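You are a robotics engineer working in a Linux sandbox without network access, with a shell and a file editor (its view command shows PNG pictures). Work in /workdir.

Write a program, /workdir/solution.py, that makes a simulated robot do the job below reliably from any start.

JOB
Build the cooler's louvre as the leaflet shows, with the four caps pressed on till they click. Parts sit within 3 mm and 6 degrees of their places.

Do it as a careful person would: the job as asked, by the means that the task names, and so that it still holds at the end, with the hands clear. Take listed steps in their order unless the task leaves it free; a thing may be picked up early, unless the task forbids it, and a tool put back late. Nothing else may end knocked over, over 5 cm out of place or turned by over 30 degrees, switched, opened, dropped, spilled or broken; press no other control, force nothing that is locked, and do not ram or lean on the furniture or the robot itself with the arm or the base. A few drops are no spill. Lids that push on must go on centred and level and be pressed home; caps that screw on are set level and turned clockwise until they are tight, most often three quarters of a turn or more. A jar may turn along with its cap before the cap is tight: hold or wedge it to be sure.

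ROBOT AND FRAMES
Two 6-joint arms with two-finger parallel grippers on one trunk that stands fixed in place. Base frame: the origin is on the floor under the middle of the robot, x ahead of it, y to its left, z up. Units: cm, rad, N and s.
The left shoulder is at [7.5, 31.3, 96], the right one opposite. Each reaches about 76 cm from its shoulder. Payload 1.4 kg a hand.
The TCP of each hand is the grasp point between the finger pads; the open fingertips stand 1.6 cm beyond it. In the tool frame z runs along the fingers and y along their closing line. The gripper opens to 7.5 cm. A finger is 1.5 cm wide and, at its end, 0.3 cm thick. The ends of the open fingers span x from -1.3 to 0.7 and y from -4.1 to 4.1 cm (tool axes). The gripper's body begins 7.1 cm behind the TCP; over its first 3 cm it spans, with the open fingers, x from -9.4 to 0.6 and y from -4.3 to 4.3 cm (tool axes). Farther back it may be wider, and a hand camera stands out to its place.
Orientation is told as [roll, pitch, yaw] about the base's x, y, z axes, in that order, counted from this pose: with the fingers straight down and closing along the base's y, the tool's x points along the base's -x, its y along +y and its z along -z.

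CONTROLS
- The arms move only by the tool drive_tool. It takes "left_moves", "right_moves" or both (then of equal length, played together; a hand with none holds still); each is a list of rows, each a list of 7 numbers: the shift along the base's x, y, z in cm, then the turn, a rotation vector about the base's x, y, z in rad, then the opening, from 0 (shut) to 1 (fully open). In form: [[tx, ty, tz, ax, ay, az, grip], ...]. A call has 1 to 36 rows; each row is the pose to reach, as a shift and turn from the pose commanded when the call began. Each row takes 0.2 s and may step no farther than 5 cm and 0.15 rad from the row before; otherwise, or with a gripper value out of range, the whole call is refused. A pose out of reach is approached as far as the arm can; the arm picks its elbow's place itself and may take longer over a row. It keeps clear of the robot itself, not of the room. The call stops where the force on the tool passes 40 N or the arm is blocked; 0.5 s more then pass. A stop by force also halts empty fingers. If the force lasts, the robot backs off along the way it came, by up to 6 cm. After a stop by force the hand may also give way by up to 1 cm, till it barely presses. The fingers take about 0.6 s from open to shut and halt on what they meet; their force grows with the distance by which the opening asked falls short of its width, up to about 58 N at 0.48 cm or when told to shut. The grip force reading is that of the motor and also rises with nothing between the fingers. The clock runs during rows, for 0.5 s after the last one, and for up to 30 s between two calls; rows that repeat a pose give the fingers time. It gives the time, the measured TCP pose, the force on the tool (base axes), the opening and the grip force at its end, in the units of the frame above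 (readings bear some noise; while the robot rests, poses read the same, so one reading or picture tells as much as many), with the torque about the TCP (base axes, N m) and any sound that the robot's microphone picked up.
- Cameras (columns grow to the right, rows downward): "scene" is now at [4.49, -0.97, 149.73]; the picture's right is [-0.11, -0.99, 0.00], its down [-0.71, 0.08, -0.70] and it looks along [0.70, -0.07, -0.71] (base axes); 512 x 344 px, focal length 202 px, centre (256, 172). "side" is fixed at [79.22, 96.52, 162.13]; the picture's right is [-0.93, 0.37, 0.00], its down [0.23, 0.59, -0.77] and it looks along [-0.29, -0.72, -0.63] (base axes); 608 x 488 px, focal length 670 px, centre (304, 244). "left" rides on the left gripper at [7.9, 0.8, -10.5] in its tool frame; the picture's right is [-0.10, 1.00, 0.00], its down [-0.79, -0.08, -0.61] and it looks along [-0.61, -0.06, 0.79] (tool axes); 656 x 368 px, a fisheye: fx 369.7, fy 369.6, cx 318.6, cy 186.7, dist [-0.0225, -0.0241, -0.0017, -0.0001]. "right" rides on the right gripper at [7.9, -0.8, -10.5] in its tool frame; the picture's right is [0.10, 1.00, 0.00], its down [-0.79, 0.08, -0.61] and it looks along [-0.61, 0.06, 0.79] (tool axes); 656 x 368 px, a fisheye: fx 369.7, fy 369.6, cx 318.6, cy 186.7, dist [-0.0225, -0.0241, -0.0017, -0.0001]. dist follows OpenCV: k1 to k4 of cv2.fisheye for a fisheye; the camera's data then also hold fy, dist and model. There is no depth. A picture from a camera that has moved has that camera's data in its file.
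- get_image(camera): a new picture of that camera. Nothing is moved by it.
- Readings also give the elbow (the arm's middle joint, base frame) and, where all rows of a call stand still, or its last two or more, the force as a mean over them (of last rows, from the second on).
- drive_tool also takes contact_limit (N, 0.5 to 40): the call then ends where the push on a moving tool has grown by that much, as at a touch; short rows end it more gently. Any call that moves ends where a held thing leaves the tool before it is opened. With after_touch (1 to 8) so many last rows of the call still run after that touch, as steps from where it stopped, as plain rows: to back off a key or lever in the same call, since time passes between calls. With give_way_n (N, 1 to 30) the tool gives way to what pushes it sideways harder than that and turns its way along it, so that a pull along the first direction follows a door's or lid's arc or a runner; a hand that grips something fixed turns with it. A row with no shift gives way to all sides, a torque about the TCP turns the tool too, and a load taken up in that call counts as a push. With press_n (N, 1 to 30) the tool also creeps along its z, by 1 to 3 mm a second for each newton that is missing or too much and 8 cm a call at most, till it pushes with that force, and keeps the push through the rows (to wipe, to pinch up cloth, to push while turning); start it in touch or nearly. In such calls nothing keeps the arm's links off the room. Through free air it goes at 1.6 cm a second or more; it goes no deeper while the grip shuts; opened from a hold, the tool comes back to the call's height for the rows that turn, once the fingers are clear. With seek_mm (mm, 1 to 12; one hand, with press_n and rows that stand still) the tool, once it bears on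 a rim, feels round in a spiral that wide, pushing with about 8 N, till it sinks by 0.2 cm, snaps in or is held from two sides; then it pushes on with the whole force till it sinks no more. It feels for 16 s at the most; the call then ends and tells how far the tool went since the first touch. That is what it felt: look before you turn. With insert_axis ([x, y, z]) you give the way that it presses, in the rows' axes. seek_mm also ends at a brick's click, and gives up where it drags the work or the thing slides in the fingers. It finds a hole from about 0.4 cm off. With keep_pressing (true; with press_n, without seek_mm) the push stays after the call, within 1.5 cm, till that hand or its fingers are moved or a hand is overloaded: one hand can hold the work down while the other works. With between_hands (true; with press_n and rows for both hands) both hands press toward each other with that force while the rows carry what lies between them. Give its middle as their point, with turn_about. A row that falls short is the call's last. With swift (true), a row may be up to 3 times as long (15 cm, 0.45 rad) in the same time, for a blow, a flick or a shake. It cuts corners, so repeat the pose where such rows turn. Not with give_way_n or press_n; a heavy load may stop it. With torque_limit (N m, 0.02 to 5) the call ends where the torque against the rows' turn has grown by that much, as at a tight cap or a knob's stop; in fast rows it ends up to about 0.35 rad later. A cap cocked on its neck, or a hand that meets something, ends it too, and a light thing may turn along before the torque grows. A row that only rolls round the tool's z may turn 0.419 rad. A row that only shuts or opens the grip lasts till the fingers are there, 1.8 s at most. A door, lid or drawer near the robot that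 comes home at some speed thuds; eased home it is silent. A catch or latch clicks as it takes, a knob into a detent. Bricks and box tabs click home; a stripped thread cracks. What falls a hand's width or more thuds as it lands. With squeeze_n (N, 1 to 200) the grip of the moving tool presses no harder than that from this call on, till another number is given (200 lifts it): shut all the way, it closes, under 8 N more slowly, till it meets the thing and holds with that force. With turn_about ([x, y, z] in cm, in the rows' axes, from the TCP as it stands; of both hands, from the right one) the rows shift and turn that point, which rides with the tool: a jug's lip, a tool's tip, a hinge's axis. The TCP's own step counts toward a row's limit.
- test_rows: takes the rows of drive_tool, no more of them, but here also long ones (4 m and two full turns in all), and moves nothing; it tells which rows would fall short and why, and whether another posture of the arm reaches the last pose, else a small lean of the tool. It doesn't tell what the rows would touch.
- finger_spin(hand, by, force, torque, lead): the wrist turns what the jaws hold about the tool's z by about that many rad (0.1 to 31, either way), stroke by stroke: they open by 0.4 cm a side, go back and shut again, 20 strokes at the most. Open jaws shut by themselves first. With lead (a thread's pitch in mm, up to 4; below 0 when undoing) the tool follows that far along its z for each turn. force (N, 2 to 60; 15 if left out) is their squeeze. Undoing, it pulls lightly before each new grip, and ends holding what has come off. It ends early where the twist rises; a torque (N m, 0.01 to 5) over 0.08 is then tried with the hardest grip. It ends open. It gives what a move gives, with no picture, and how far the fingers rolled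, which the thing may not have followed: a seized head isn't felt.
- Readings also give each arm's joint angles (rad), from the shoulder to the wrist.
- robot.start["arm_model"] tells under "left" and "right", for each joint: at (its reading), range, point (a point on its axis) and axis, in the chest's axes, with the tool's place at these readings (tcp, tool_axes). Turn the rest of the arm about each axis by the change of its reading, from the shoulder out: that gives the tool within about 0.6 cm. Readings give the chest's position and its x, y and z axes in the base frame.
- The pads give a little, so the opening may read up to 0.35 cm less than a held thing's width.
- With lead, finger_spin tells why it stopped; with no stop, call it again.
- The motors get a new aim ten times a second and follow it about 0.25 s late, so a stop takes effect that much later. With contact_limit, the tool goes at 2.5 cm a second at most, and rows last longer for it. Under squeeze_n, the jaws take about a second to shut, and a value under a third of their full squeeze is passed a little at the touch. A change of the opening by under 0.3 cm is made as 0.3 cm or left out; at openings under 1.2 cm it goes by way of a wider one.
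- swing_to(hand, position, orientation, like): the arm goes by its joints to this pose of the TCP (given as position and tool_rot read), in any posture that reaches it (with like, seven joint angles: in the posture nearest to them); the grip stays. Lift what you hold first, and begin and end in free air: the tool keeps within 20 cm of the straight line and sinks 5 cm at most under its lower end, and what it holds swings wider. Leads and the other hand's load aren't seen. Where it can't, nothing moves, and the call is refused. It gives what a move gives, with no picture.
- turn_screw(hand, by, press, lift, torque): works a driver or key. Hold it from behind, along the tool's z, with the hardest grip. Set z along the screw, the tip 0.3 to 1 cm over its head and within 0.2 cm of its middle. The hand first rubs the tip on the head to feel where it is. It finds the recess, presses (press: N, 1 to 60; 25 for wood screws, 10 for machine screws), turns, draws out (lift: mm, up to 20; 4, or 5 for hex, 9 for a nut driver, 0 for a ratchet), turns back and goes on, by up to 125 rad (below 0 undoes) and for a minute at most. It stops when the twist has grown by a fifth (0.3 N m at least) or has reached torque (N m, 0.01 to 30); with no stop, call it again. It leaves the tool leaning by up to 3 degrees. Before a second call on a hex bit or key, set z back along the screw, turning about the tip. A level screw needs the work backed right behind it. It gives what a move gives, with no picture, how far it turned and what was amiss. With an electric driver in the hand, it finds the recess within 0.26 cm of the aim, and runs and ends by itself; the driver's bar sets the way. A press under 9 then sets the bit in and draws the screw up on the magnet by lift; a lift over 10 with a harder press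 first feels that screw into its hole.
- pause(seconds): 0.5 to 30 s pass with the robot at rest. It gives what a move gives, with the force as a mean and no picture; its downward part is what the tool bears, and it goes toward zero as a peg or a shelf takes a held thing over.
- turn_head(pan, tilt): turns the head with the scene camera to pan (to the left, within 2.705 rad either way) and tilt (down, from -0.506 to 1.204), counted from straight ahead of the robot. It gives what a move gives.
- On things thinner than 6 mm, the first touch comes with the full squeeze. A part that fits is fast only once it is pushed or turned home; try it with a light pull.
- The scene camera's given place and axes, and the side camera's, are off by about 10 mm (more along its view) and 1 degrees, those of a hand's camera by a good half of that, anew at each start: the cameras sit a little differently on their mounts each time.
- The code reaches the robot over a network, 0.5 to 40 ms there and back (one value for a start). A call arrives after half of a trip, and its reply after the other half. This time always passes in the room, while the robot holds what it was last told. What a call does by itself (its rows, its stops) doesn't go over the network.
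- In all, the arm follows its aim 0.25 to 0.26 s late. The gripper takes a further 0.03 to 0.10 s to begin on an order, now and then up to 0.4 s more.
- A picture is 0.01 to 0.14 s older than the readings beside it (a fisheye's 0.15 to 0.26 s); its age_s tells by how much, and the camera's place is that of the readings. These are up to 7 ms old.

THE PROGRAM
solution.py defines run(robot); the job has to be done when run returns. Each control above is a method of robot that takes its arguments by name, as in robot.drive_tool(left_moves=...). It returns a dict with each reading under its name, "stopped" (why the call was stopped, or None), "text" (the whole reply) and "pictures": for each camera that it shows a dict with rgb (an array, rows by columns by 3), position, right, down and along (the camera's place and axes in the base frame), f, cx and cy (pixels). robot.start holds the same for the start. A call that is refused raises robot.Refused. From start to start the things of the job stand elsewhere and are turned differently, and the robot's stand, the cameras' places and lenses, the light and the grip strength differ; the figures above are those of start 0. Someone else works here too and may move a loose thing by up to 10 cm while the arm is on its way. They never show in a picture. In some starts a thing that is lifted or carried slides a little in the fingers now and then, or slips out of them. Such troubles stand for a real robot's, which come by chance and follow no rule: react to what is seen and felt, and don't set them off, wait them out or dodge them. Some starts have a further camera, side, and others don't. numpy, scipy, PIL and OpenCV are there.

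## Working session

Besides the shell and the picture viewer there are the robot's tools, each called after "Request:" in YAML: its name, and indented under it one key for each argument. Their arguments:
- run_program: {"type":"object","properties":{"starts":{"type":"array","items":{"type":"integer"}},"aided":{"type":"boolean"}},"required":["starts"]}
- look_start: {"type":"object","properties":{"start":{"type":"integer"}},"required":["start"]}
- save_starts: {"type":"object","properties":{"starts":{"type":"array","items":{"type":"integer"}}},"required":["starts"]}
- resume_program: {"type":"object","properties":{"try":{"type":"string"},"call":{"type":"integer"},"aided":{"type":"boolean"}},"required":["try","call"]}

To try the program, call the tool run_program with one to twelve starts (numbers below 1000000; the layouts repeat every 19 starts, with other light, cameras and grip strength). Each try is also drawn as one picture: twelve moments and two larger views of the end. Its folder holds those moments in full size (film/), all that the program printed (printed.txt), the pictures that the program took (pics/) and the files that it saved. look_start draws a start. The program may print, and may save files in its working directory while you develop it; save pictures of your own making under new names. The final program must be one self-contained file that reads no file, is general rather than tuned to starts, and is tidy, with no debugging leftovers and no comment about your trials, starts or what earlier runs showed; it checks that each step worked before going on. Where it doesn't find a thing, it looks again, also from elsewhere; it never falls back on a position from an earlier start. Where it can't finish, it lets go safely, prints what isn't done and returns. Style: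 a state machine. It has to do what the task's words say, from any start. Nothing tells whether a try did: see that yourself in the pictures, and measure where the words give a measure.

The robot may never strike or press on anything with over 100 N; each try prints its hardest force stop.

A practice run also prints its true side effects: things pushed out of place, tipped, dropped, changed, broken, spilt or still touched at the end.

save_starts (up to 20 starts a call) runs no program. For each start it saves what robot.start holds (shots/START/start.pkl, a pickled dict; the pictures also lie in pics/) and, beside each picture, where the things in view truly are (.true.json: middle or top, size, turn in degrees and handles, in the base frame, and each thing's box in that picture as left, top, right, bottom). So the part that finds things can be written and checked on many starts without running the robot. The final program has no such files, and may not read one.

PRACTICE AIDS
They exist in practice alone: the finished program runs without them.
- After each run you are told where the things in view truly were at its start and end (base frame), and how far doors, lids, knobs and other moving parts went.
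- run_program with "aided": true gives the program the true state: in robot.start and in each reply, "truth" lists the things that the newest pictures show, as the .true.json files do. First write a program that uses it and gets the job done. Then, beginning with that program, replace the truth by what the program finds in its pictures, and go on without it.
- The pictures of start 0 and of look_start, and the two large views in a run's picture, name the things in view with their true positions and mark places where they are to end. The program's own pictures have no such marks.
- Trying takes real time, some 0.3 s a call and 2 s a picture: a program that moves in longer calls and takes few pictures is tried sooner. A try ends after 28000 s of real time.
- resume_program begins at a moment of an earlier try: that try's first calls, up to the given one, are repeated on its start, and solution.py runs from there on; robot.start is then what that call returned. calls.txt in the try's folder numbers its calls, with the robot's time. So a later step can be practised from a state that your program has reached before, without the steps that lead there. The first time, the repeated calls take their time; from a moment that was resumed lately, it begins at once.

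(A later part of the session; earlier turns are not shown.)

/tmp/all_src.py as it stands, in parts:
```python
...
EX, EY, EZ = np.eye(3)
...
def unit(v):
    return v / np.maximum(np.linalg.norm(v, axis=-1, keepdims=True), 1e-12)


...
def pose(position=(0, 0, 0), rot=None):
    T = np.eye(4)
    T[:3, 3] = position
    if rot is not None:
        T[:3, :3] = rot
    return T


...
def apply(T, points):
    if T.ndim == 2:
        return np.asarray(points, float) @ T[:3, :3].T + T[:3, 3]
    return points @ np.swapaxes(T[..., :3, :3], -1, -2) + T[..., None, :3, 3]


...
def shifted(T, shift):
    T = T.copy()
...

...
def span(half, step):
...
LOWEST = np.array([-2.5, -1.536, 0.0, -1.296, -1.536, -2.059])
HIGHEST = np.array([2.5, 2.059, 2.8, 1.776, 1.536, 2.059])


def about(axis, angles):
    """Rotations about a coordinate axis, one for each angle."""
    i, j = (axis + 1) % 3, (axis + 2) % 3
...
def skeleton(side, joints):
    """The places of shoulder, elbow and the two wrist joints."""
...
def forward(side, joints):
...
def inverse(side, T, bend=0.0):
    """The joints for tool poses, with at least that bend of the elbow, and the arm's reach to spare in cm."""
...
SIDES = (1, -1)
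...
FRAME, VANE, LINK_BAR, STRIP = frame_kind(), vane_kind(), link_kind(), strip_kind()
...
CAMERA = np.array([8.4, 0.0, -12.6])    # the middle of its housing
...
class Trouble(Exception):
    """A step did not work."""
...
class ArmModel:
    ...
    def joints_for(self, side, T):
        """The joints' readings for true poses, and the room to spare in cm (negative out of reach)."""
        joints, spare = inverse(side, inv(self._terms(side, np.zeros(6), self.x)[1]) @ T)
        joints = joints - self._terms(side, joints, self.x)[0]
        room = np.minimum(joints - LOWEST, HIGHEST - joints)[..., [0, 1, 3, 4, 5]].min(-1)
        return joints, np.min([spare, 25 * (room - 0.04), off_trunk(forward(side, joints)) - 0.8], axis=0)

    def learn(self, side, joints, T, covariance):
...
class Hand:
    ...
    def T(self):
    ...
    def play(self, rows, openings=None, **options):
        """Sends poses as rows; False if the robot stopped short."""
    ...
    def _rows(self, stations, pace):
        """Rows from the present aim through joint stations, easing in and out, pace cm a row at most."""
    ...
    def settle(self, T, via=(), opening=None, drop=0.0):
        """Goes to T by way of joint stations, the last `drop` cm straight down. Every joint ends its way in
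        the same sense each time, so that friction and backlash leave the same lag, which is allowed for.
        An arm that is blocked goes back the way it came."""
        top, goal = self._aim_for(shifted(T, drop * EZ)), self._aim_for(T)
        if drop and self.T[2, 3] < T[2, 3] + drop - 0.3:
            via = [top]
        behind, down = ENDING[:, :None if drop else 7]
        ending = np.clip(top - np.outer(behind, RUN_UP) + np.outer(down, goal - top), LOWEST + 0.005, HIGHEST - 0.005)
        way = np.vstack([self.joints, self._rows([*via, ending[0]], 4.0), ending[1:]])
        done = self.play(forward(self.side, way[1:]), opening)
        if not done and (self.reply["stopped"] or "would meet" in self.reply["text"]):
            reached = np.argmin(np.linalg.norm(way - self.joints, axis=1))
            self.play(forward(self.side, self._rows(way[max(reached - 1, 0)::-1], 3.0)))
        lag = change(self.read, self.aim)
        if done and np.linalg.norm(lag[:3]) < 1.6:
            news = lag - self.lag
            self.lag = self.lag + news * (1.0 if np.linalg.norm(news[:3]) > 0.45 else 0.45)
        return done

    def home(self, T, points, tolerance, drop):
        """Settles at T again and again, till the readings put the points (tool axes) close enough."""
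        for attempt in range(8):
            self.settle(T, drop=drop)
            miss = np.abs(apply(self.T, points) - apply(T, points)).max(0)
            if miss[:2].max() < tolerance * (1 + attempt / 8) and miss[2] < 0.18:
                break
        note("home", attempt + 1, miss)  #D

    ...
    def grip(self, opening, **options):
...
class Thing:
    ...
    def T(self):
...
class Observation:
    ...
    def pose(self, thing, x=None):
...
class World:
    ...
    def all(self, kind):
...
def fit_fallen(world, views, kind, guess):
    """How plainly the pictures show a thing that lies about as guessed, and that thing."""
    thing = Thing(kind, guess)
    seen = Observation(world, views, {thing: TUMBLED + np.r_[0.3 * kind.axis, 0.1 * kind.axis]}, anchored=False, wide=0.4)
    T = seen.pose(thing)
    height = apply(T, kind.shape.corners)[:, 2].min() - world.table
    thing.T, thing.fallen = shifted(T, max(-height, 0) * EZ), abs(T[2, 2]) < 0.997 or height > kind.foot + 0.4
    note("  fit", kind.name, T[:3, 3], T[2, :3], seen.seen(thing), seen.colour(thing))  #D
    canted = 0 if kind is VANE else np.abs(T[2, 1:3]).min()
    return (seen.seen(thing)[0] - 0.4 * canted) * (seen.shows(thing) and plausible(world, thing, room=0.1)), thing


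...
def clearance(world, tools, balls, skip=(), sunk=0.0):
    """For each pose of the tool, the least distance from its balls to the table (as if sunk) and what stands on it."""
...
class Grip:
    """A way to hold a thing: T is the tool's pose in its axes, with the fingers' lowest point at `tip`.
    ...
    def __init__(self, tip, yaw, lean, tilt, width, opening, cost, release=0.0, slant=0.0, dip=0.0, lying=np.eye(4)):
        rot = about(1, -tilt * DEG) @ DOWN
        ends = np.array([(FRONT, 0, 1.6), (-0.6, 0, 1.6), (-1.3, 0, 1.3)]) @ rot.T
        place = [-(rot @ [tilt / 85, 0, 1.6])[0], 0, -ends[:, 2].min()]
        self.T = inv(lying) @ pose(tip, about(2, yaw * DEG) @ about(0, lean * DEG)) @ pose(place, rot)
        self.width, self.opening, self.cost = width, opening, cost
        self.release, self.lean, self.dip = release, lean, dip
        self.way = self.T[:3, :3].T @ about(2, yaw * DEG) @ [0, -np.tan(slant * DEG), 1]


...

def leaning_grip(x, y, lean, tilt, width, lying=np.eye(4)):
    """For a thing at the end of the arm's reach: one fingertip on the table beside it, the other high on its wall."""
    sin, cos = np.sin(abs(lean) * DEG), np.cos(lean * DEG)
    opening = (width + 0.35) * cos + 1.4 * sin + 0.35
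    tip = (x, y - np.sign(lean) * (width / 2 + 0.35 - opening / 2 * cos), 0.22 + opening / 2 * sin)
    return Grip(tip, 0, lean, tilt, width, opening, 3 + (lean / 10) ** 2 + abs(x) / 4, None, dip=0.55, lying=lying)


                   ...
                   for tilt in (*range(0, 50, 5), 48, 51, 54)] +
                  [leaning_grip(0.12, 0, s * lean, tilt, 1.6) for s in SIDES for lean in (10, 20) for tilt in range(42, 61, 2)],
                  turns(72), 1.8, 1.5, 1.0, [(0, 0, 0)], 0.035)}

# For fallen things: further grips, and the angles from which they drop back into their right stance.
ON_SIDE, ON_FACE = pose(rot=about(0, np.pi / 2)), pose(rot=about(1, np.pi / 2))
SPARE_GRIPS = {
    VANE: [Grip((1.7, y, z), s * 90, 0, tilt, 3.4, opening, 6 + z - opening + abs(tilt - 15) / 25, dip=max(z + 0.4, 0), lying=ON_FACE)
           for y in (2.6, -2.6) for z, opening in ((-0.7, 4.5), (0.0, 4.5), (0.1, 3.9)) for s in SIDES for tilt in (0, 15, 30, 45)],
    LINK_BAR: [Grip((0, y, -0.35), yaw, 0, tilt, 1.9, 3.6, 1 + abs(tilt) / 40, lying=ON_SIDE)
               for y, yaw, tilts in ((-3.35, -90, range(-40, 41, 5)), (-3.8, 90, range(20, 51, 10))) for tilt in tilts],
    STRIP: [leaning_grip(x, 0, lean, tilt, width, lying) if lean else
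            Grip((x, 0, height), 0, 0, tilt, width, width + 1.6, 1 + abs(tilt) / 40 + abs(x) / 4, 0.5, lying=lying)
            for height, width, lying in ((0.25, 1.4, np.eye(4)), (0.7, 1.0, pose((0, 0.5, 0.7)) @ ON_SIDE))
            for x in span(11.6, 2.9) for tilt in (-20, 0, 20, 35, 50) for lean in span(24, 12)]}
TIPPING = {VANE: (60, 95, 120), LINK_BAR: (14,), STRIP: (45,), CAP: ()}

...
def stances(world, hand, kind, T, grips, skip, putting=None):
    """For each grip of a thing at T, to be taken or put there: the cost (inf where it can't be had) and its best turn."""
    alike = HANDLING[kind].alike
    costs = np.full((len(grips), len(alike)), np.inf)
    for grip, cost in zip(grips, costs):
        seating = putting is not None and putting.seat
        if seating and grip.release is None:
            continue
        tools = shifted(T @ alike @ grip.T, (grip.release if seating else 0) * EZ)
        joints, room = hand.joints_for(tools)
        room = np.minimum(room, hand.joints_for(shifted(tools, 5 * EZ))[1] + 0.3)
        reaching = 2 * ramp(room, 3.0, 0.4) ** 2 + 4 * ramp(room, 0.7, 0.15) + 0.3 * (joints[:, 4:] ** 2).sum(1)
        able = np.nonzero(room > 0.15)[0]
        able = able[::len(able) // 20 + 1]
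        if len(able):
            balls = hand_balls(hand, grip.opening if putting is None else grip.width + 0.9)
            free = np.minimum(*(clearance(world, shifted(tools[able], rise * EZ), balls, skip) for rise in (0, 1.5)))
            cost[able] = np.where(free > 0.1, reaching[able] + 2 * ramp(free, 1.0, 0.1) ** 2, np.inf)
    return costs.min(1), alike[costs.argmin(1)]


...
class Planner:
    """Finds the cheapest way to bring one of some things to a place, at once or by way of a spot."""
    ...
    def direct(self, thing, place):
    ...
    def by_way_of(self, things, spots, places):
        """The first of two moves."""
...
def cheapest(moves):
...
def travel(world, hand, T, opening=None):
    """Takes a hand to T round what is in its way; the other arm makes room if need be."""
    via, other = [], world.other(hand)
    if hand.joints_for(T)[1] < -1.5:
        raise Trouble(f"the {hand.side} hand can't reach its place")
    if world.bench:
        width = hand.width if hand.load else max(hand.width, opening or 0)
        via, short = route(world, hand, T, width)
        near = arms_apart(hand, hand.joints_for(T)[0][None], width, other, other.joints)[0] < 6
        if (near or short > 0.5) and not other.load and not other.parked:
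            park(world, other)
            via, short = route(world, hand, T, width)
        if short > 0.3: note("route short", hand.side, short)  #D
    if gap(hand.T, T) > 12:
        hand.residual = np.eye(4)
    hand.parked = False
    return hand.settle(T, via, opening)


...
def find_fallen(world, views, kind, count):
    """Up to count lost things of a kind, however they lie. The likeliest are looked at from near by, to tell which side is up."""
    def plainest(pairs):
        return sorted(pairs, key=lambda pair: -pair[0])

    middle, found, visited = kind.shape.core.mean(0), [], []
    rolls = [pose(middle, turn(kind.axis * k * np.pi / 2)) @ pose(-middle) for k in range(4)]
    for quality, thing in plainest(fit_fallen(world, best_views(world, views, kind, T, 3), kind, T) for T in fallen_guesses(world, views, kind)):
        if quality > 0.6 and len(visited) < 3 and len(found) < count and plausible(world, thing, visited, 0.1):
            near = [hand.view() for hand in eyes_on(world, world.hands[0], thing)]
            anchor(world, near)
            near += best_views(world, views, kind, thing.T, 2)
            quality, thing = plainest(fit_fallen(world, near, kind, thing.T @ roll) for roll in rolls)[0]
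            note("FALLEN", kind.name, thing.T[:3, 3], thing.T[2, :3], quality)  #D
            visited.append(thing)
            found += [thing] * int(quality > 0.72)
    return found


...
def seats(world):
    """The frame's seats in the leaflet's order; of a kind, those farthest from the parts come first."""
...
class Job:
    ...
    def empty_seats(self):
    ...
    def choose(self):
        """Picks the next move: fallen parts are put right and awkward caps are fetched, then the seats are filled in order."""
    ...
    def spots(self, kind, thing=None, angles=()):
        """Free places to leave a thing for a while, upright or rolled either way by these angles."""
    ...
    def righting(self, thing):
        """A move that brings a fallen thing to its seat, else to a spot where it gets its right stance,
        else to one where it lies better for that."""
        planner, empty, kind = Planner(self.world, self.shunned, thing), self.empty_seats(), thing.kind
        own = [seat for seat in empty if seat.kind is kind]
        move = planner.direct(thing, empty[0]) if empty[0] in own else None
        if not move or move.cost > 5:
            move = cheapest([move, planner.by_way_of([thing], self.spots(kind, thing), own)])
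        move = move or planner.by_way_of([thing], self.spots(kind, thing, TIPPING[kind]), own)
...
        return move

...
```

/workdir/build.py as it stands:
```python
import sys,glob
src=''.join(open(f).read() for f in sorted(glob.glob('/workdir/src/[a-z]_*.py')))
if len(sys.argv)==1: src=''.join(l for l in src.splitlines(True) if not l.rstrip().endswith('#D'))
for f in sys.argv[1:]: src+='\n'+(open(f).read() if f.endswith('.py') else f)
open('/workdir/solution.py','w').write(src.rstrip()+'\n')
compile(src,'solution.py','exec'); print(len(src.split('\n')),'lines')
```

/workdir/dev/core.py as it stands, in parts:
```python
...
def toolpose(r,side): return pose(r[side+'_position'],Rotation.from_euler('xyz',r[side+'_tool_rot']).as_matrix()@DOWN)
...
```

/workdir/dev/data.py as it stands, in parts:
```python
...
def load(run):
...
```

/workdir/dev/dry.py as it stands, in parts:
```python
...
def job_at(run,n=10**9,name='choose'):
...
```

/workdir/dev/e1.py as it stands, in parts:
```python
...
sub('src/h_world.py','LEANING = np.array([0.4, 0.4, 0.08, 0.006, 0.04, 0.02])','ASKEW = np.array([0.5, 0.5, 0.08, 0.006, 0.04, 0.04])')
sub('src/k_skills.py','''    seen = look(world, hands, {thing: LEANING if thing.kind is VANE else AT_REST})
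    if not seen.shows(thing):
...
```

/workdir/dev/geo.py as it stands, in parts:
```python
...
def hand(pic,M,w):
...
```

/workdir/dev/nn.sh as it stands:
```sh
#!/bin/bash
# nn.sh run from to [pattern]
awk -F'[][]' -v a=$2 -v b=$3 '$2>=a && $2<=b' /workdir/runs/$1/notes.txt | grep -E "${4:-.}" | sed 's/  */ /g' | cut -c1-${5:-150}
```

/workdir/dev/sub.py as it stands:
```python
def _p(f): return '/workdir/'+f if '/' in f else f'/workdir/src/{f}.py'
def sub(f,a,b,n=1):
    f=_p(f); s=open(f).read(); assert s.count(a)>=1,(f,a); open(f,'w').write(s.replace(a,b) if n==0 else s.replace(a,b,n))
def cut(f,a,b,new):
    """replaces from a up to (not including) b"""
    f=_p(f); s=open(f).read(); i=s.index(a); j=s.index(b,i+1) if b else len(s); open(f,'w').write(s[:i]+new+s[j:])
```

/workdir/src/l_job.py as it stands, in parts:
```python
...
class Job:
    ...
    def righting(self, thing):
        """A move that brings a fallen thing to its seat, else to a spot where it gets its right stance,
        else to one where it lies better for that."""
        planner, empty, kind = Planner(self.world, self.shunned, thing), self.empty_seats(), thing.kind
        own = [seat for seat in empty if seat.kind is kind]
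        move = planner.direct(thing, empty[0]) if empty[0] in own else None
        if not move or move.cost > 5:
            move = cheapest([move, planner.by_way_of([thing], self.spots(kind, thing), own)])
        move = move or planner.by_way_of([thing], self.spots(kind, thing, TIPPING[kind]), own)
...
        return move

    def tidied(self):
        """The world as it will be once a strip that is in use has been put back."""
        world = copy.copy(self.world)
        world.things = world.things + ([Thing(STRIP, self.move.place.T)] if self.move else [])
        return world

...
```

View /tmp/m.png

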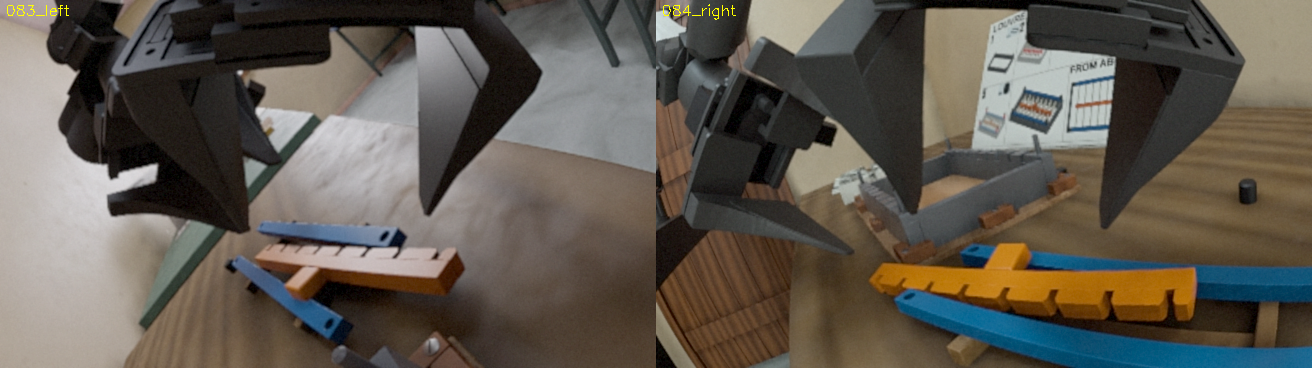

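```bash
cd /workdir/dev && python3 - <<'EOF'
from core import *
import glob,re
rows=[]
def dist(side,q):
    b=skeleton(side,q); c=apply(forward(side,q),CAMERA)
    return [np.linalg.norm(np.linspace(b[k],b[k+1],20)-c,axis=1).min() for k in range(3)]
for d in sorted(glob.glob('../runs/02[4-9]*')+glob.glob('../runs/03*')):
    try: L=pickle.load(open(d+'/log.pkl','rb'))
    except: continue
    for n,(name,kw,r) in enumerate(L):
        if name=='drive_tool' and 'text' in r:
            side='left' if 'left_moves' in kw else 'right'; T=toolpose(r,side); q=inverse(side,T)[0]
            rows.append((*dist(side,q),'would meet' in r['text'],*q[2:],int(d.split('start')[1]),n))
R=np.array(rows); ok=R[R[:,3]==0]; bad=R[R[:,3]==1]
print(np.percentile(ok[:,:3],[0,.1,1,5],axis=0))
print(bad[::12].round(2)); 
for k in (1,2): print(ok[np.argsort(ok[:,k])[:200:40]].round(2))
print(np.percentile(np.abs(ok[(ok[:,8]>19)][:,5:8]),[50,95,99,100],axis=0))
EOF
```

```text
[[ 7.318  8.677 11.119]
 [12.687 10.585 12.187]
 [13.886 10.883 13.114]
 [13.955 11.029 13.419]]
[[ 30.93  12.55  12.36   1.     1.78  -0.59  -0.81   1.05  12.   191.  ]
 [ 31.4   12.81  12.54   1.     1.81  -0.64  -0.78   1.02  12.   217.  ]
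 [ 29.71  13.61  13.     1.     1.97   0.51   0.56  -1.68  14.    54.  ]
 [ 29.61  13.17  12.76   1.     1.98   0.39   0.63  -1.72  14.   172.  ]
 [ 29.58  13.12  12.73   1.     2.01   0.36   0.64  -1.76  14.   197.  ]
 [ 29.62  13.21  12.78   1.     1.98   0.38   0.62  -1.72  14.   223.  ]
 [ 29.57  13.14  12.74   1.     2.     0.36   0.63  -1.75  14.   248.  ]
 [ 27.99  12.6   12.4    1.     1.95   0.43   0.7   -1.59  14.   360.  ]
 [ 27.89  12.54  12.36   1.     1.95   0.42   0.71  -1.57  14.   397.  ]
 [ 27.69  12.55  12.36   1.     1.96   0.42   0.7   -1.56  14.   437.  ]
 [ 27.38  12.91  12.6    1.     2.01   0.32   0.66  -1.51  14.   478.  ]
 [ 27.71  12.88  12.59   1.     1.99   0.36   0.66  -1.54  14.   506.  ]]
[[ 13.56   8.68  13.42   0.     0.72   1.77  -0.02  -0.    16.    55.  ]
 [ 14.62  10.63  13.42   0.     1.23   1.63   0.    -0.   163.   537.  ]
 [ 13.83  10.76  13.42   0.     1.36   1.62   0.01   0.     9.   637.  ]
 [ 13.81  10.84  13.42   0.     1.37   1.62   0.01  -0.01 183.   446.  ]
 [ 13.84  10.87  13.42   0.     1.37   1.61   0.    -0.     4.    73.  ]]
[[ 27.15  11.12  11.12   0.     2.04   0.34   0.94  -1.85  14.   260.  ]
 [ 27.69  12.76  12.51   0.     1.32   0.51   0.75  -1.1    1.    47.  ]
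 [ 29.21  13.06  12.7    0.     1.85  -0.25  -0.74   1.01  12.   182.  ]
 [ 33.06  13.35  12.86   0.     1.32   0.65  -0.63   1.93   9.    81.  ]
 [ 30.63  13.74  13.06   0.     1.97   0.42   0.55  -1.74  14.   285.  ]]
[[0.717 0.146 0.349]
 [1.591 0.538 1.395]
 [1.612 0.851 1.873]
 [1.774 1.39  1.946]]
```

```bash
cd /workdir/dev && cat > /tmp/e.py <<'EOF'
from sub import *
sub('g_hand','''        room = np.minimum(joints - LOWEST, HIGHEST - joints)[..., [0, 1, 3, 4, 5]].min(-1)
''','''        room = np.minimum(joints - LOWEST, HIGHEST - joints)[..., [0, 1, 3, 4, 5]].min(-1)
        room = np.minimum(room, CAMERA_SWING + joints[..., 4] * np.sin(joints[..., 5]))
''')
sub('e_kin','''1.536, 2.059])


def about''','''1.536, 2.059])
CAMERA_SWING = 0.57                     # how far the wrist's yaw may swing the camera toward the arm


def about''')
sub('g_hand','''        An arm that is blocked goes back the way it came."""''','''        An arm that is blocked goes back the way it came; the result is then False."""''')
sub('g_hand','''        if not done and (self.reply["stopped"] or "would meet" in self.reply["text"]):
            reached = np.argmin(np.linalg.norm(way - self.joints, axis=1))
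            self.play(forward(self.side, self._rows(way[max(reached - 1, 0)::-1], 3.0)))
''','''        if not done and (self.reply["stopped"] or "would meet" in self.reply["text"]):
            reached = np.argmin(np.linalg.norm(way - self.joints, axis=1))
            self.play(forward(self.side, self._rows(way[max(reached - 1, 0)::-1], 3.0)))
            return False
''')
sub('g_hand','''> 0.45 else 0.45)
        return done
''','''> 0.45 else 0.45)
        return True
''')
sub('g_hand','''        for attempt in range(8):
            self.settle(T, drop=drop)
''','''        for attempt in range(8):
            if not (self.settle(T, drop=drop) or self.settle(T, drop=drop)):
                raise Trouble(f"the {self.side} hand is blocked")
''')
sub('k_skills','    return hand.settle(T, via, opening)','    hand.settle(T, via, opening)')
sub('j_plan','self.way = self.T[:3, :3].T @ about','self.way = (lying @ self.T)[:3, :3].T @ about')
sub('j_plan','''        able = np.nonzero(room > 0.15)[0]
''','''        from_above = (tools[:, 2, :3] @ unit(grip.way) > 0.64) | (putting is not None)
        able = np.nonzero((room > 0.15) & from_above)[0]
''')
sub('j_plan','''            free = np.minimum(*(clearance(world, shifted(tools[able], rise * EZ), balls, skip) for rise in (0, 1.5)))
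''','''            free = np.minimum(*(clearance(world, tools[able] @ pose(rise * grip.way), balls, skip) for rise in (0, 1.5)))
''')
cut('j_plan','ON_SIDE, ON_FACE =','TIPPING =','''SPARE_GRIPS = {
    VANE: [Grip((1.7, y, z), s * 90, 0, tilt, 3.4, opening, 6 + z - opening + abs(tilt - 15) / 25, dip=max(z + 0.4, 0), lying=ON_FACE)
           for y in (2.6, -2.6) for z, opening in ((-0.7, 4.5), (0.0, 4.5), (0.1, 3.9)) for s in SIDES for tilt in (0, 15, 30, 45)],
    LINK_BAR: [Grip((0, y, -0.35), yaw, 0, tilt, 1.9, 3.6, 1 + abs(tilt) / 40, lying=ON_SIDE)
               for y, yaw, tilts in ((-3.35, -90, range(-40, 41, 5)), (-3.8, 90, range(20, 51, 10))) for tilt in tilts] +
              bar_grips([-8.4, -5.6, 5.6, 8.4], 0.3, 2.0, pose((0, 1.0, 0.6)) @ ON_SIDE, None),
    STRIP: bar_grips(span(11.6, 2.9), 0.25, 1.4, np.eye(4), 0.5) + bar_grips(span(11.6, 2.9), 0.7, 1.0, pose((0, 0.5, 0.7)) @ ON_SIDE, None)}
''')
sub('j_plan','''# For fallen things: further grips''','''def bar_grips(places, height, width, lying, release):
    """Grips across a bar on the table, at these places along it."""
    return [leaning_grip(x, lean, tilt, width, lying) if lean else
            Grip((x, 0, height), 0, 0, tilt, width, width + 1.6, 1 + abs(tilt) / 40 + abs(x) / 4, release, lying=lying)
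            for x in places for tilt in (-20, 0, 20, 35, 50) for lean in span(24, 12)]


ON_SIDE, ON_FACE = pose(rot=about(0, np.pi / 2)), pose(rot=about(1, np.pi / 2))
# For fallen things: further grips''')
sub('j_plan','def leaning_grip(x, y, lean','def leaning_grip(x, lean')
sub('j_plan','tip = (x, y - np.sign(lean)','tip = (x, -np.sign(lean)')
sub('j_plan','leaning_grip(0.12, 0, s','leaning_grip(0.12, s')
sub('l_job','''        if not move and kind in (STRIP, LINK_BAR):
            move = planner.by_way_of([thing], self.spots(kind, thing, [90]), self.spots(kind, thing, TIPPING[kind]))
''','''        if kind in (STRIP, LINK_BAR) and (not move or move.cost > 8):
            move = cheapest([move, planner.by_way_of([thing], self.spots(kind, thing, [90]), self.spots(kind, thing, TIPPING[kind]))])
''')
sub('k_skills','int(quality > 0.72)','int(quality > 0.65)')
sub('i_find','- 0.4 * canted)','- 0.8 * canted ** 2)')
EOF
python3 - < /tmp/e.py; cat > t61.py <<'EOF'
"""the choices at moments of runs:  run:call ..."""
from dry import *
import core
def tell(m): return m and f"{m.thing.kind.name} {m.hand.side} cost {m.cost:.1f} lean {m.grip.lean} at {m.grip.T[:3,3].round(1)} fingers {((m.thing.T@m.taken@m.grip.T)[:3,2]).round(2)} to {m.place.T[:3,3].round(0)} z {m.place.T[:3,2].round(1)} {m.place.seat}"
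for a in sys.argv[1:]:
    run,n=a.split(':'); J=job_at(run.replace('_','_start'),int(n))
    for k in range(4):
        t0=time.time(); J.choose(); m=J.move; print(a,tell(m),'%.0fs'%(time.time()-t0),flush=True)
        if not m or m.place.seat: break
        m.thing.T=m.place.settled.T; m.thing.fallen=abs(m.thing.T[2,2])<.9
EOF
sed -n 30,40p dry.py; cat par.sh; ./par.sh t61.py "035_11:50 035_12:53 035_12:90" "035_15:53 035_16:50 035_14:52" 30
```

```text
            if p[0]=='bench': b=Bench.__new__(Bench); b.__dict__.update(kept[p[1]]); return b
    J=V(io.BytesIO(jobs[max(k for k in jobs if k[1]==name and k[0]<=n)])).load()
    for h,g in zip(J.world.hands,layout(0).hands): h.first_view=g.first_view
    return J
def old_job(run,n):
    W,V,_=snapshot(run,n); R=Job(Replay(run)); R.survey(); W.bench=R.world.bench; J=job(W); J.seats=R.seats
    for t in W.things:
        if t.seated: t.place=min((s for s in J.seats if s.kind is t.kind),key=lambda s:np.linalg.norm((s.T-t.T)[:3,3]))
    return J
if __name__=='__main__':
  for a in sys.argv[1:]:
#!/bin/bash
# par.sh script "args1" "args2"
export OMP_NUM_THREADS=1 OPENBLAS_NUM_THREADS=1
python3 $1 $2 > /tmp/a.txt 2>&1 & sleep 1; python3 $1 $3 > /tmp/b.txt 2>&1; wait; tail -q -n ${4:-15} /tmp/a.txt /tmp/b.txt
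Still running in the background as job /tmp/bash_jobs.1000/1828ce28bd0c (pid 25068).
```

```bash
sleep 100; cat /tmp/a.txt /tmp/b.txt
```

```text
035_11:50 link bar right cost 10.3 lean 0 at [-0.   1.4  4.1] fingers [ 0.33  0.14 -0.93] to [ 39. -18.  74.] z [-1.  0.  0.] False 24s
035_11:50 link bar left cost 7.9 lean 0 at [0.  1.4 3.8] fingers [ 0.5   0.   -0.87] to [ 40. -14.  73.] z [0. 0. 1.] False 4s
035_11:50 keeper strip right cost 7.3 lean 0 at [0.  0.  1.8] fingers [ 0.  0. -1.] to [ 53. -34.  74.] z [0. 0. 1.] False 9s
035_11:50 keeper strip right cost 7.3 lean 0 at [0.  0.  1.8] fingers [ 0.  0. -1.] to [ 53. -34.  74.] z [0. 0. 1.] False 8s
035_12:53 link bar left cost 14.1 lean 0 at [-6.4  1.2  1. ] fingers [-0.08 -0.76 -0.64] to [ 40. -12.  75.] z [-1.  0.  0.] False 18s
035_12:53 link bar right cost 11.0 lean 0 at [-0.   1.4  4.1] fingers [ 0.34  0.   -0.94] to [40. 12. 75.] z [-1.  0.  0.] False 26s
035_12:53 link bar left cost 10.2 lean 0 at [-0.   1.4  4.1] fingers [ 0.34  0.   -0.94] to [40. 16. 75.] z [-1.  0.  0.] False 25s
035_12:53 link bar left cost 10.2 lean 0 at [-0.   1.4  4.1] fingers [ 0.34  0.   -0.94] to [40. 16. 75.] z [-1.  0.  0.] False 25s
035_12:90 keeper strip right cost 5.4 lean 0 at [0.  1.6 0.5] fingers [ 0.01 -0.   -1.  ] to [40.  4. 76.] z [-1.  0.  0.] False 121s
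035_12:90 keeper strip right cost 4.6 lean 0 at [0.  1.6 0.5] fingers [ 0.  0. -1.] to [40.  4. 76.] z [-1.  0.  0.] False 143s
035_12:90 keeper strip right cost 4.6 lean 0 at [0.  1.6 0.5] fingers [ 0.  0. -1.] to [40.  4. 76.] z [-1.  0.  0.] False 142s
035_15:53 link bar right cost 12.4 lean 0 at [5.6 1.3 1. ] fingers [-0.02  0.   -1.  ] to [ 39. -20.  76.] z [-1.  0.  0.] False 19s
035_15:53 link bar right cost 10.6 lean 0 at [-0.   1.4  4.1] fingers [ 0.34  0.   -0.94] to [ 39. -20.  76.] z [-1.  0.  0.] False 25s
035_15:53 link bar right cost 10.6 lean 0 at [-0.   1.4  4.1] fingers [ 0.34  0.   -0.94] to [ 39. -20.  76.] z [-1.  0.  0.] False 25s
035_15:53 link bar right cost 10.6 lean 0 at [-0.   1.4  4.1] fingers [ 0.34  0.   -0.94] to [ 39. -20.  76.] z [-1.  0.  0.] False 25s
035_16:50 link bar right cost 11.4 lean 0 at [-0.   1.4  4.1] fingers [ 0.35 -0.02 -0.94] to [ 40. -20.  75.] z [-1.  0.  0.] False 26s
035_16:50 link bar left cost 7.5 lean 0 at [0.  1.4 3.8] fingers [ 0.5   0.   -0.87] to [41.  4. 75.] z [0. 0. 1.] False 5s
035_16:50 link bar right cost 0.3 lean 0 at [-0.  -0.2  4.5] fingers [ 0.42 -0.   -0.91] to [ 41. -30.  75.] z [0. 0. 1.] True 0s
035_14:52 link bar left cost 7.4 lean 0 at [0.  1.4 3.8] fingers [ 0.5   0.17 -0.85] to [38.  9. 73.] z [0. 0. 1.] True 4s
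```

```bash
cd /workdir/dev && kill -- -$(cat /tmp/bash_jobs.1000/1828ce28bd0c/pid) 2>/dev/null; cat > /tmp/e.py <<'EOF'
from sub import *
cut('l_job','        planner, empty, kind = Planner','    def tidied','''        planner, empty, kind = Planner(self.world, self.shunned, thing), self.empty_seats(), thing.kind
        own = [seat for seat in empty if seat.kind is kind]
        move = planner.direct(thing, empty[0]) if empty[0] in own else None
        if move and move.cost < 5:
            return move
        upright, tipped = ([spot for spot in self.spots(kind, thing, angles) if spot.seat or planner.direct(spot.settled, own[0])]
                           for angles in ((), TIPPING[kind]))
        move = cheapest([move, planner.by_way_of([thing], upright, own)]) or cheapest(planner.direct(thing, spot) for spot in tipped)
        if kind in (STRIP, LINK_BAR) and (not move or move.cost > 6):
            move = cheapest([move, planner.by_way_of([thing], self.spots(kind, thing, [90]), upright + tipped)])
        return move

''')
sub('j_plan','for tilt in (-20, 0, 20, 35, 50) for lean in span(24, 12)]','for tilt in (-20, 0, 20, 35, 50) for lean in span(24 * (tilt < 30), 12)]')
EOF
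python3 - < /tmp/e.py; timeout 560 ./par.sh t61.py "035_12:53 035_12:90" "035_15:53 035_16:50 035_14:52 035_11:50" 30
```

```text
Traceback (most recent call last):
  File "/workdir/dev/t61.py", line 8, in <module>
    t0=time.time(); J.choose(); m=J.move; print(a,tell(m),'%.0fs'%(time.time()-t0),flush=True)
                    ~~~~~~~~^^
  File "/tmp/all_src.py", line 2333, in choose
    self.move = cheapest(self.righting(thing) for thing in world.things if thing.fallen)
                ~~~~~~~~^^^^^^^^^^^^^^^^^^^^^^^^^^^^^^^^^^^^^^^^^^^^^^^^^^^^^^^^^^^^^^^^
  File "/tmp/all_src.py", line 1697, in cheapest
    return min((move for move in moves if move and np.isfinite(move.cost)), key=lambda move: move.cost, default=None)
  File "/tmp/all_src.py", line 1697, in <genexpr>
    return min((move for move in moves if move and np.isfinite(move.cost)), key=lambda move: move.cost, default=None)
                                 ^^^^^
  File "/tmp/all_src.py", line 2333, in <genexpr>
    self.move = cheapest(self.righting(thing) for thing in world.things if thing.fallen)
                         ~~~~~~~~~~~~~^^^^^^^
  File "/tmp/all_src.py", line 2373, in righting
    upright, tipped = ([spot for spot in self.spots(kind, thing, angles) if spot.seat or planner.direct(spot.settled, own[0])]
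    ^^^^^^^^^^^^^^^
  File "/tmp/all_src.py", line 2373, in <genexpr>
    upright, tipped = ([spot for spot in self.spots(kind, thing, angles) if spot.seat or planner.direct(spot.settled, own[0])]
                                                                                                                      ~~~^^^
IndexError: list index out of range
Traceback (most recent call last):
  File "/workdir/dev/t61.py", line 8, in <module>
    t0=time.time(); J.choose(); m=J.move; print(a,tell(m),'%.0fs'%(time.time()-t0),flush=True)
                    ~~~~~~~~^^
  File "/tmp/all_src.py", line 2333, in choose
    self.move = cheapest(self.righting(thing) for thing in world.things if thing.fallen)
                ~~~~~~~~^^^^^^^^^^^^^^^^^^^^^^^^^^^^^^^^^^^^^^^^^^^^^^^^^^^^^^^^^^^^^^^^
  File "/tmp/all_src.py", line 1697, in cheapest
    return min((move for move in moves if move and np.isfinite(move.cost)), key=lambda move: move.cost, default=None)
  File "/tmp/all_src.py", line 1697, in <genexpr>
    return min((move for move in moves if move and np.isfinite(move.cost)), key=lambda move: move.cost, default=None)
                                 ^^^^^
  File "/tmp/all_src.py", line 2333, in <genexpr>
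    self.move = cheapest(self.righting(thing) for thing in world.things if thing.fallen)
                         ~~~~~~~~~~~~~^^^^^^^
  File "/tmp/all_src.py", line 2373, in righting
    upright, tipped = ([spot for spot in self.spots(kind, thing, angles) if spot.seat or planner.direct(spot.settled, own[0])]
    ^^^^^^^^^^^^^^^
  File "/tmp/all_src.py", line 2373, in <genexpr>
    upright, tipped = ([spot for spot in self.spots(kind, thing, angles) if spot.seat or planner.direct(spot.settled, own[0])]
                                                                                                                      ~~~^^^
IndexError: list index out of range
```

```bash
cd /workdir/dev && cat > /tmp/e.py <<'EOF'
from sub import *
sub('l_job','''        upright, tipped = ([spot for spot in self.spots(kind, thing, angles) if spot.seat or planner.direct(spot.settled, own[0])]
                           for angles in ((), TIPPING[kind]))
''','''        upright, tipped = ([spot for spot in self.spots(kind, thing, angles)
                            if spot.seat or any(planner.direct(spot.settled, seat) for seat in own)] for angles in ((), TIPPING[kind]))
''')
sub('dev/t61.py',"    for k in range(4):","""    if any(t.fallen for t in J.world.all(LINK_BAR)) and int(n)<70: J.seats=[s for s in seats(J.world) if s.kind is LINK_BAR]
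    for k in range(4):""")
EOF
python3 - < /tmp/e.py; timeout 560 ./par.sh t61.py "035_12:53 035_12:90" "035_15:53 035_16:50 035_14:52 035_11:50" 30 | cut -c1-170 | tail -20
```

```text
035_12:53 link bar left cost 14.1 lean 0 at [-6.4  1.2  1. ] fingers [-0.08 -0.76 -0.64] to [ 40. -12.  75.] z [-1.  0.  0.] False 15s
035_12:53 link bar left cost 4.9 lean 0 at [0.  1.4 3.8] fingers [ 0.5   0.   -0.87] to [56.  0. 76.] z [0. 0. 1.] True 0s
035_12:90 keeper strip right cost 5.4 lean 0 at [0.  1.6 0.5] fingers [ 0.01 -0.   -1.  ] to [40.  4. 76.] z [-1.  0.  0.] False 101s
035_12:90 keeper strip right cost 4.6 lean 0 at [0.  1.6 0.5] fingers [ 0.  0. -1.] to [40.  4. 76.] z [-1.  0.  0.] False 106s
035_12:90 keeper strip right cost 4.6 lean 0 at [0.  1.6 0.5] fingers [ 0.  0. -1.] to [40.  4. 76.] z [-1.  0.  0.] False 101s
035_12:90 keeper strip right cost 4.6 lean 0 at [0.  1.6 0.5] fingers [ 0.  0. -1.] to [40.  4. 76.] z [-1.  0.  0.] False 107s
035_15:53 link bar right cost 12.4 lean 0 at [5.6 1.3 1. ] fingers [-0.02  0.   -1.  ] to [ 39. -20.  76.] z [-1.  0.  0.] False 16s
035_15:53 link bar left cost 5.0 lean 0 at [0.  1.4 3.8] fingers [ 0.5   0.   -0.87] to [56. -2. 78.] z [0. 0. 1.] True 6s
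035_16:50 link bar right cost 11.4 lean 0 at [-0.   1.4  4.1] fingers [ 0.35 -0.02 -0.94] to [ 40. -20.  75.] z [-1.  0.  0.] False 19s
035_16:50 link bar left cost 5.2 lean 0 at [0.  1.4 3.8] fingers [ 0.5   0.   -0.87] to [56. -4. 77.] z [0. 0. 1.] True 7s
035_14:52 link bar left cost 4.3 lean 0 at [0.  1.4 3.8] fingers [ 0.42  0.14 -0.89] to [53.  3. 76.] z [0. 0. 1.] True 0s
035_11:50 link bar right cost 10.3 lean 0 at [-0.   1.4  4.1] fingers [ 0.33  0.14 -0.93] to [ 39. -18.  74.] z [-1.  0.  0.] False 18s
035_11:50 link bar left cost 5.5 lean 0 at [0.  1.4 3.8] fingers [ 0.5   0.   -0.87] to [55.  2. 75.] z [0. 0. 1.] True 6s
```

```bash
cd /workdir/dev && cat > /tmp/e.py <<'EOF'
from sub import *
cut('l_job','        if move and move.cost < 5:','    def tidied','''        if move and move.cost < 6.5:
            return move
        good = [spot for spot in self.spots(kind, thing) + self.spots(kind, thing, TIPPING[kind])
                if spot.seat or any(planner.direct(spot.settled, seat) for seat in own)]
        move = cheapest([move, *(planner.direct(thing, spot) for spot in good)])
        if kind in (STRIP, LINK_BAR) and (not move or move.cost > 6):
            move = cheapest([move, planner.by_way_of([thing], self.spots(kind, thing, [90]), good)])
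        return move

''')
EOF
python3 - < /tmp/e.py; timeout 560 ./par.sh t61.py "035_12:90" "035_13:150 034_9:743" 30 | cut -c1-170 | tail -20; cd ..;  P="MOVE|TROUBLE|FALLEN|shut|LEFT"; for a in "13 125 560" "10 194 312"; do set -- $a; echo "== $1"; dev/nn.sh 035_start$1 $2 $3 "$P" 110 | head -24; done
```

```text
035_12:90 keeper strip right cost 2.2 lean 0 at [0.  1.6 0.5] fingers [ 0.01 -0.   -1.  ] to [41. 12. 76.] z [ 0.7 -0.   0.7] False 51s
035_12:90 cap right cost 3.0 lean 0 at [-0.6  0.   2.3] fingers [ 0.57  0.05 -0.82] to [ 41. -12.  74.] z [0. 0. 1.] False 14s
035_12:90 keeper strip right cost 4.3 lean -35 at [-0.2  0.6  1.3] fingers [ 0.56  0.17 -0.81] to [64. -0. 79.] z [0. 0. 1.] True 7s
035_13:150 keeper strip right cost 6.1 lean 0 at [5.  1.5 0.5] fingers [ 0.04  0.77 -0.64] to [38. 28. 75.] z [ 0.7 -0.   0.7] False 80s
035_13:150 keeper strip left cost 6.4 lean 0 at [0.3 0.  2. ] fingers [ 0.    0.34 -0.94] to [38. 28. 74.] z [0. 0. 1.] False 16s
035_13:150 keeper strip left cost 6.4 lean 0 at [0.3 0.  2. ] fingers [ 0.    0.34 -0.94] to [38. 28. 74.] z [0. 0. 1.] False 16s
035_13:150 keeper strip left cost 6.4 lean 0 at [0.3 0.  2. ] fingers [ 0.    0.34 -0.94] to [38. 28. 74.] z [0. 0. 1.] False 16s
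034_9:743 keeper strip right cost 6.9 lean -12 at [0.  0.2 2. ] fingers [ 0.2   0.04 -0.98] to [38.  4. 74.] z [0. 0. 1.] False 94s
034_9:743 keeper strip left cost 0.5 lean 0 at [0.  0.  1.8] fingers [ 0.  0. -1.] to [47.  7. 77.] z [0. 0. 1.] True 2s
== 13
[125] TROUBLE the keeper strip slipped out of the fingers
[149] FALLEN keeper strip [ 60.41 -22.95 73.74] [0.01 1. 0.02] 0.89
[149] MOVE keeper strip right 15.08 lean 24 tilt -0.00 [ 60.41 -22.95] [41. 16.] False
[190] shut 0.00 0.50 [-1.21 -0.21 -0.27 -0. 0.04 -0.01]
[192] TROUBLE the fingers missed the keeper strip
[194] MOVE keeper strip right 15.42 lean 24 tilt 8.00 [ 61.36 -22.79] [33.5 36. ] False
[200] TROUBLE the keeper strip is not where it was
[220] MOVE keeper strip right 5.48 lean -35 tilt 16.27 [ 63.06 -25.63] [62.08 5.72] True
[233] shut 0.00 0.00 [-0.5 0.02 -0.44 0.01 0.02 -0. ]
[235] TROUBLE the fingers missed the keeper strip
[237] MOVE keeper strip right 5.65 lean -35 tilt 16.27 [ 57.41 -26.66] [62.08 5.72] True
[240] TROUBLE the keeper strip does not show under the hand
[242] MOVE keeper strip right 5.72 lean -35 tilt 24.18 [ 57.41 -26.66] [62.08 5.72] True
[248] TROUBLE the keeper strip is not where it was
[272] FALLEN keeper strip [ 67.53 -22.84 73.72] [0.01 1. 0.01] 0.87
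[272] MOVE keeper strip right 15.36 lean 24 tilt 8.00 [ 67.53 -22.84] [33.5 36. ] False
[312] TROUBLE the fingers can't get at the keeper strip
[314] MOVE keeper strip right 17.17 lean 24 tilt -0.00 [ 70.49 -22.41] [41. 16.] False
[384] TROUBLE the fingers can't get at the keeper strip
[386] MOVE keeper strip right 7.43 lean 35 tilt -24.18 [ 63.38 -27.35] [62.08 5.72] True
[392] TROUBLE the keeper strip is not where it was
[416] FALLEN keeper strip [ 70.88 -24.76 74.52] [ 0.04 0.01 -1. ] 0.94
[416] MOVE keeper strip right 14.91 lean -24 tilt 18.21 [ 70.88 -24.76] [ 54.5 -14. ] False
[479] TROUBLE the fingers can't get at the keeper strip
== 10
[194] TROUBLE the keeper strip slipped out of the fingers
[218] FALLEN keeper strip [ 67.96 -20.13 74.45] [ 0. 0.01 -1. ] 0.91
[218] MOVE keeper strip right 4.77 lean -35 tilt 8.18 [ 65.69 -41.21] [63.64 -7.83] True
[224] shut 1.63 26.20 [-0.35 0.05 -0.13 0.01 0.01 -0. ]
[253] LEFT keeper strip [-0.01 0.09 0.08 -0.01 0. -0. ]
[253] MOVE keeper strip right 15.68 lean -24 tilt 31.60 [ 67.96 -20.13] [41. 4.] False
[261] shut 1.32 26.80 [-0.42 -0.05 -0.27 0. 0.02 -0. ]
[284] LEFT keeper strip [ 0.06 0.03 -0.39 -0.01 0. -0. ]
[284] MOVE keeper strip right 0.88 lean 0 tilt 10.00 [40.97 4.06] [48.66 -7.06] True
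[291] shut 0.00 38.30 [ 0.03 -0.01 -0. 0. 0. -0. ]
[293] TROUBLE the fingers missed the keeper strip
[295] MOVE keeper strip right 1.03 lean 0 tilt 20.00 [40.93 2.87] [48.66 -7.06] True
[308] shut 1.30 26.70 [ 0.08 0.17 0.25 0. 0. -0. ]
[312] TROUBLE the keeper strip slipped out of the fingers
```

```bash
cd /workdir && dev/nn.sh 035_start10 278 308 "look|take|down|shut|LEFT|IN" 140
```

```text
[280] look r:F0.79/405 L0.42/14 t0.89/297 l:F0.80/533 L0.54/288 t0.93/651 c1.00 x [-0.09 0.04 0.05 -0.05 0.02 0.01 0.02 -0.03 -0.02]
[280] IN [ 0.14 0.07 -0.27 -0.03 0.01 0.01] [ 0. 0. -0.7]
[284] look r:F0.84/465 L0.96/63 t0.45/399 l:F0.79/691 L0.57/277 t0.72/687 c0.88 x [-0.05 0.08 0.01 -0.04 0.02 -0.11 0.06 0.03 -0.39]
[284] LEFT keeper strip [ 0.06 0.03 -0.39 -0.01 0. -0. ]
[284] STATE take
[286] look r:F0.76/311 L0.00/0 t0.70/307 c1.00 x [ 0.15 0.09 -0.24 -1.22 0.03 -0.09]
[286] take right keeper strip [-0.18 -1.13 -2.92 -0.01 0. 0.02]
[289] look r:F0.75/342 L0.00/0 t0.63/496 c1.00 x [ 0.03 -0.09 0.14 0.03 0.02 0. ]
[289] take right keeper strip [-0.08 0.05 0.07 0. 0. -0. ]
[290] down [ 0.01 -0.06 -0.14 -0. 0. -0.01] [-1.1 -0.8 -0.2]
[291] shut 0.00 38.30 [ 0.03 -0.01 -0. 0. 0. -0. ]
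[295] STATE take
[299] look r:F0.75/540 L0.98/152 t0.70/700 l:F0.68/700 L0.61/350 t0.92/657 c1.00 x [ 0.08 0.08 -0.01 -0.51 0.23 -0.24 1.26 0.43 -0.41]
[302] look r:F0.71/291 L0.00/0 t0.74/321 c1.00 x [ 0.15 -0.1 -0.11 0.14 -0.64 -0.04]
[302] take right keeper strip [ 0.54 0.25 -2.47 0.01 -0.01 0.01]
[304] look r:F0.75/293 L0.00/0 t0.73/325 c1.00 x [ 0.04 -0.04 0.13 -0.82 -0.1 -0.11]
[304] take right keeper strip [ 0.09 -0.81 -0.11 -0.01 -0. -0. ]
[306] look r:F0.77/318 L0.00/0 t0.82/488 c1.00 x [ 0.03 -0.04 0.05 -0.17 0.04 -0.03]
[306] take right keeper strip [-0.05 -0.18 -0.09 0.01 -0. -0.01]
[307] down [ 0. -0.05 -0.14 0. 0. -0.01] [-0.2 -0.3 0.5]
[308] shut 1.30 26.70 [ 0.08 0.17 0.25 0. 0. -0. ]
```

```bash
cd /workdir && cat >> dev/drop.py <<'EOF'

_print=print
def print(*a):
    if not str(a[0]).startswith(('A step','drop')): _print(*a)
EOF
python3 build.py dev/rec.py dev/drop.py dev/drops_kl.py
```

```text
2634 lines
```

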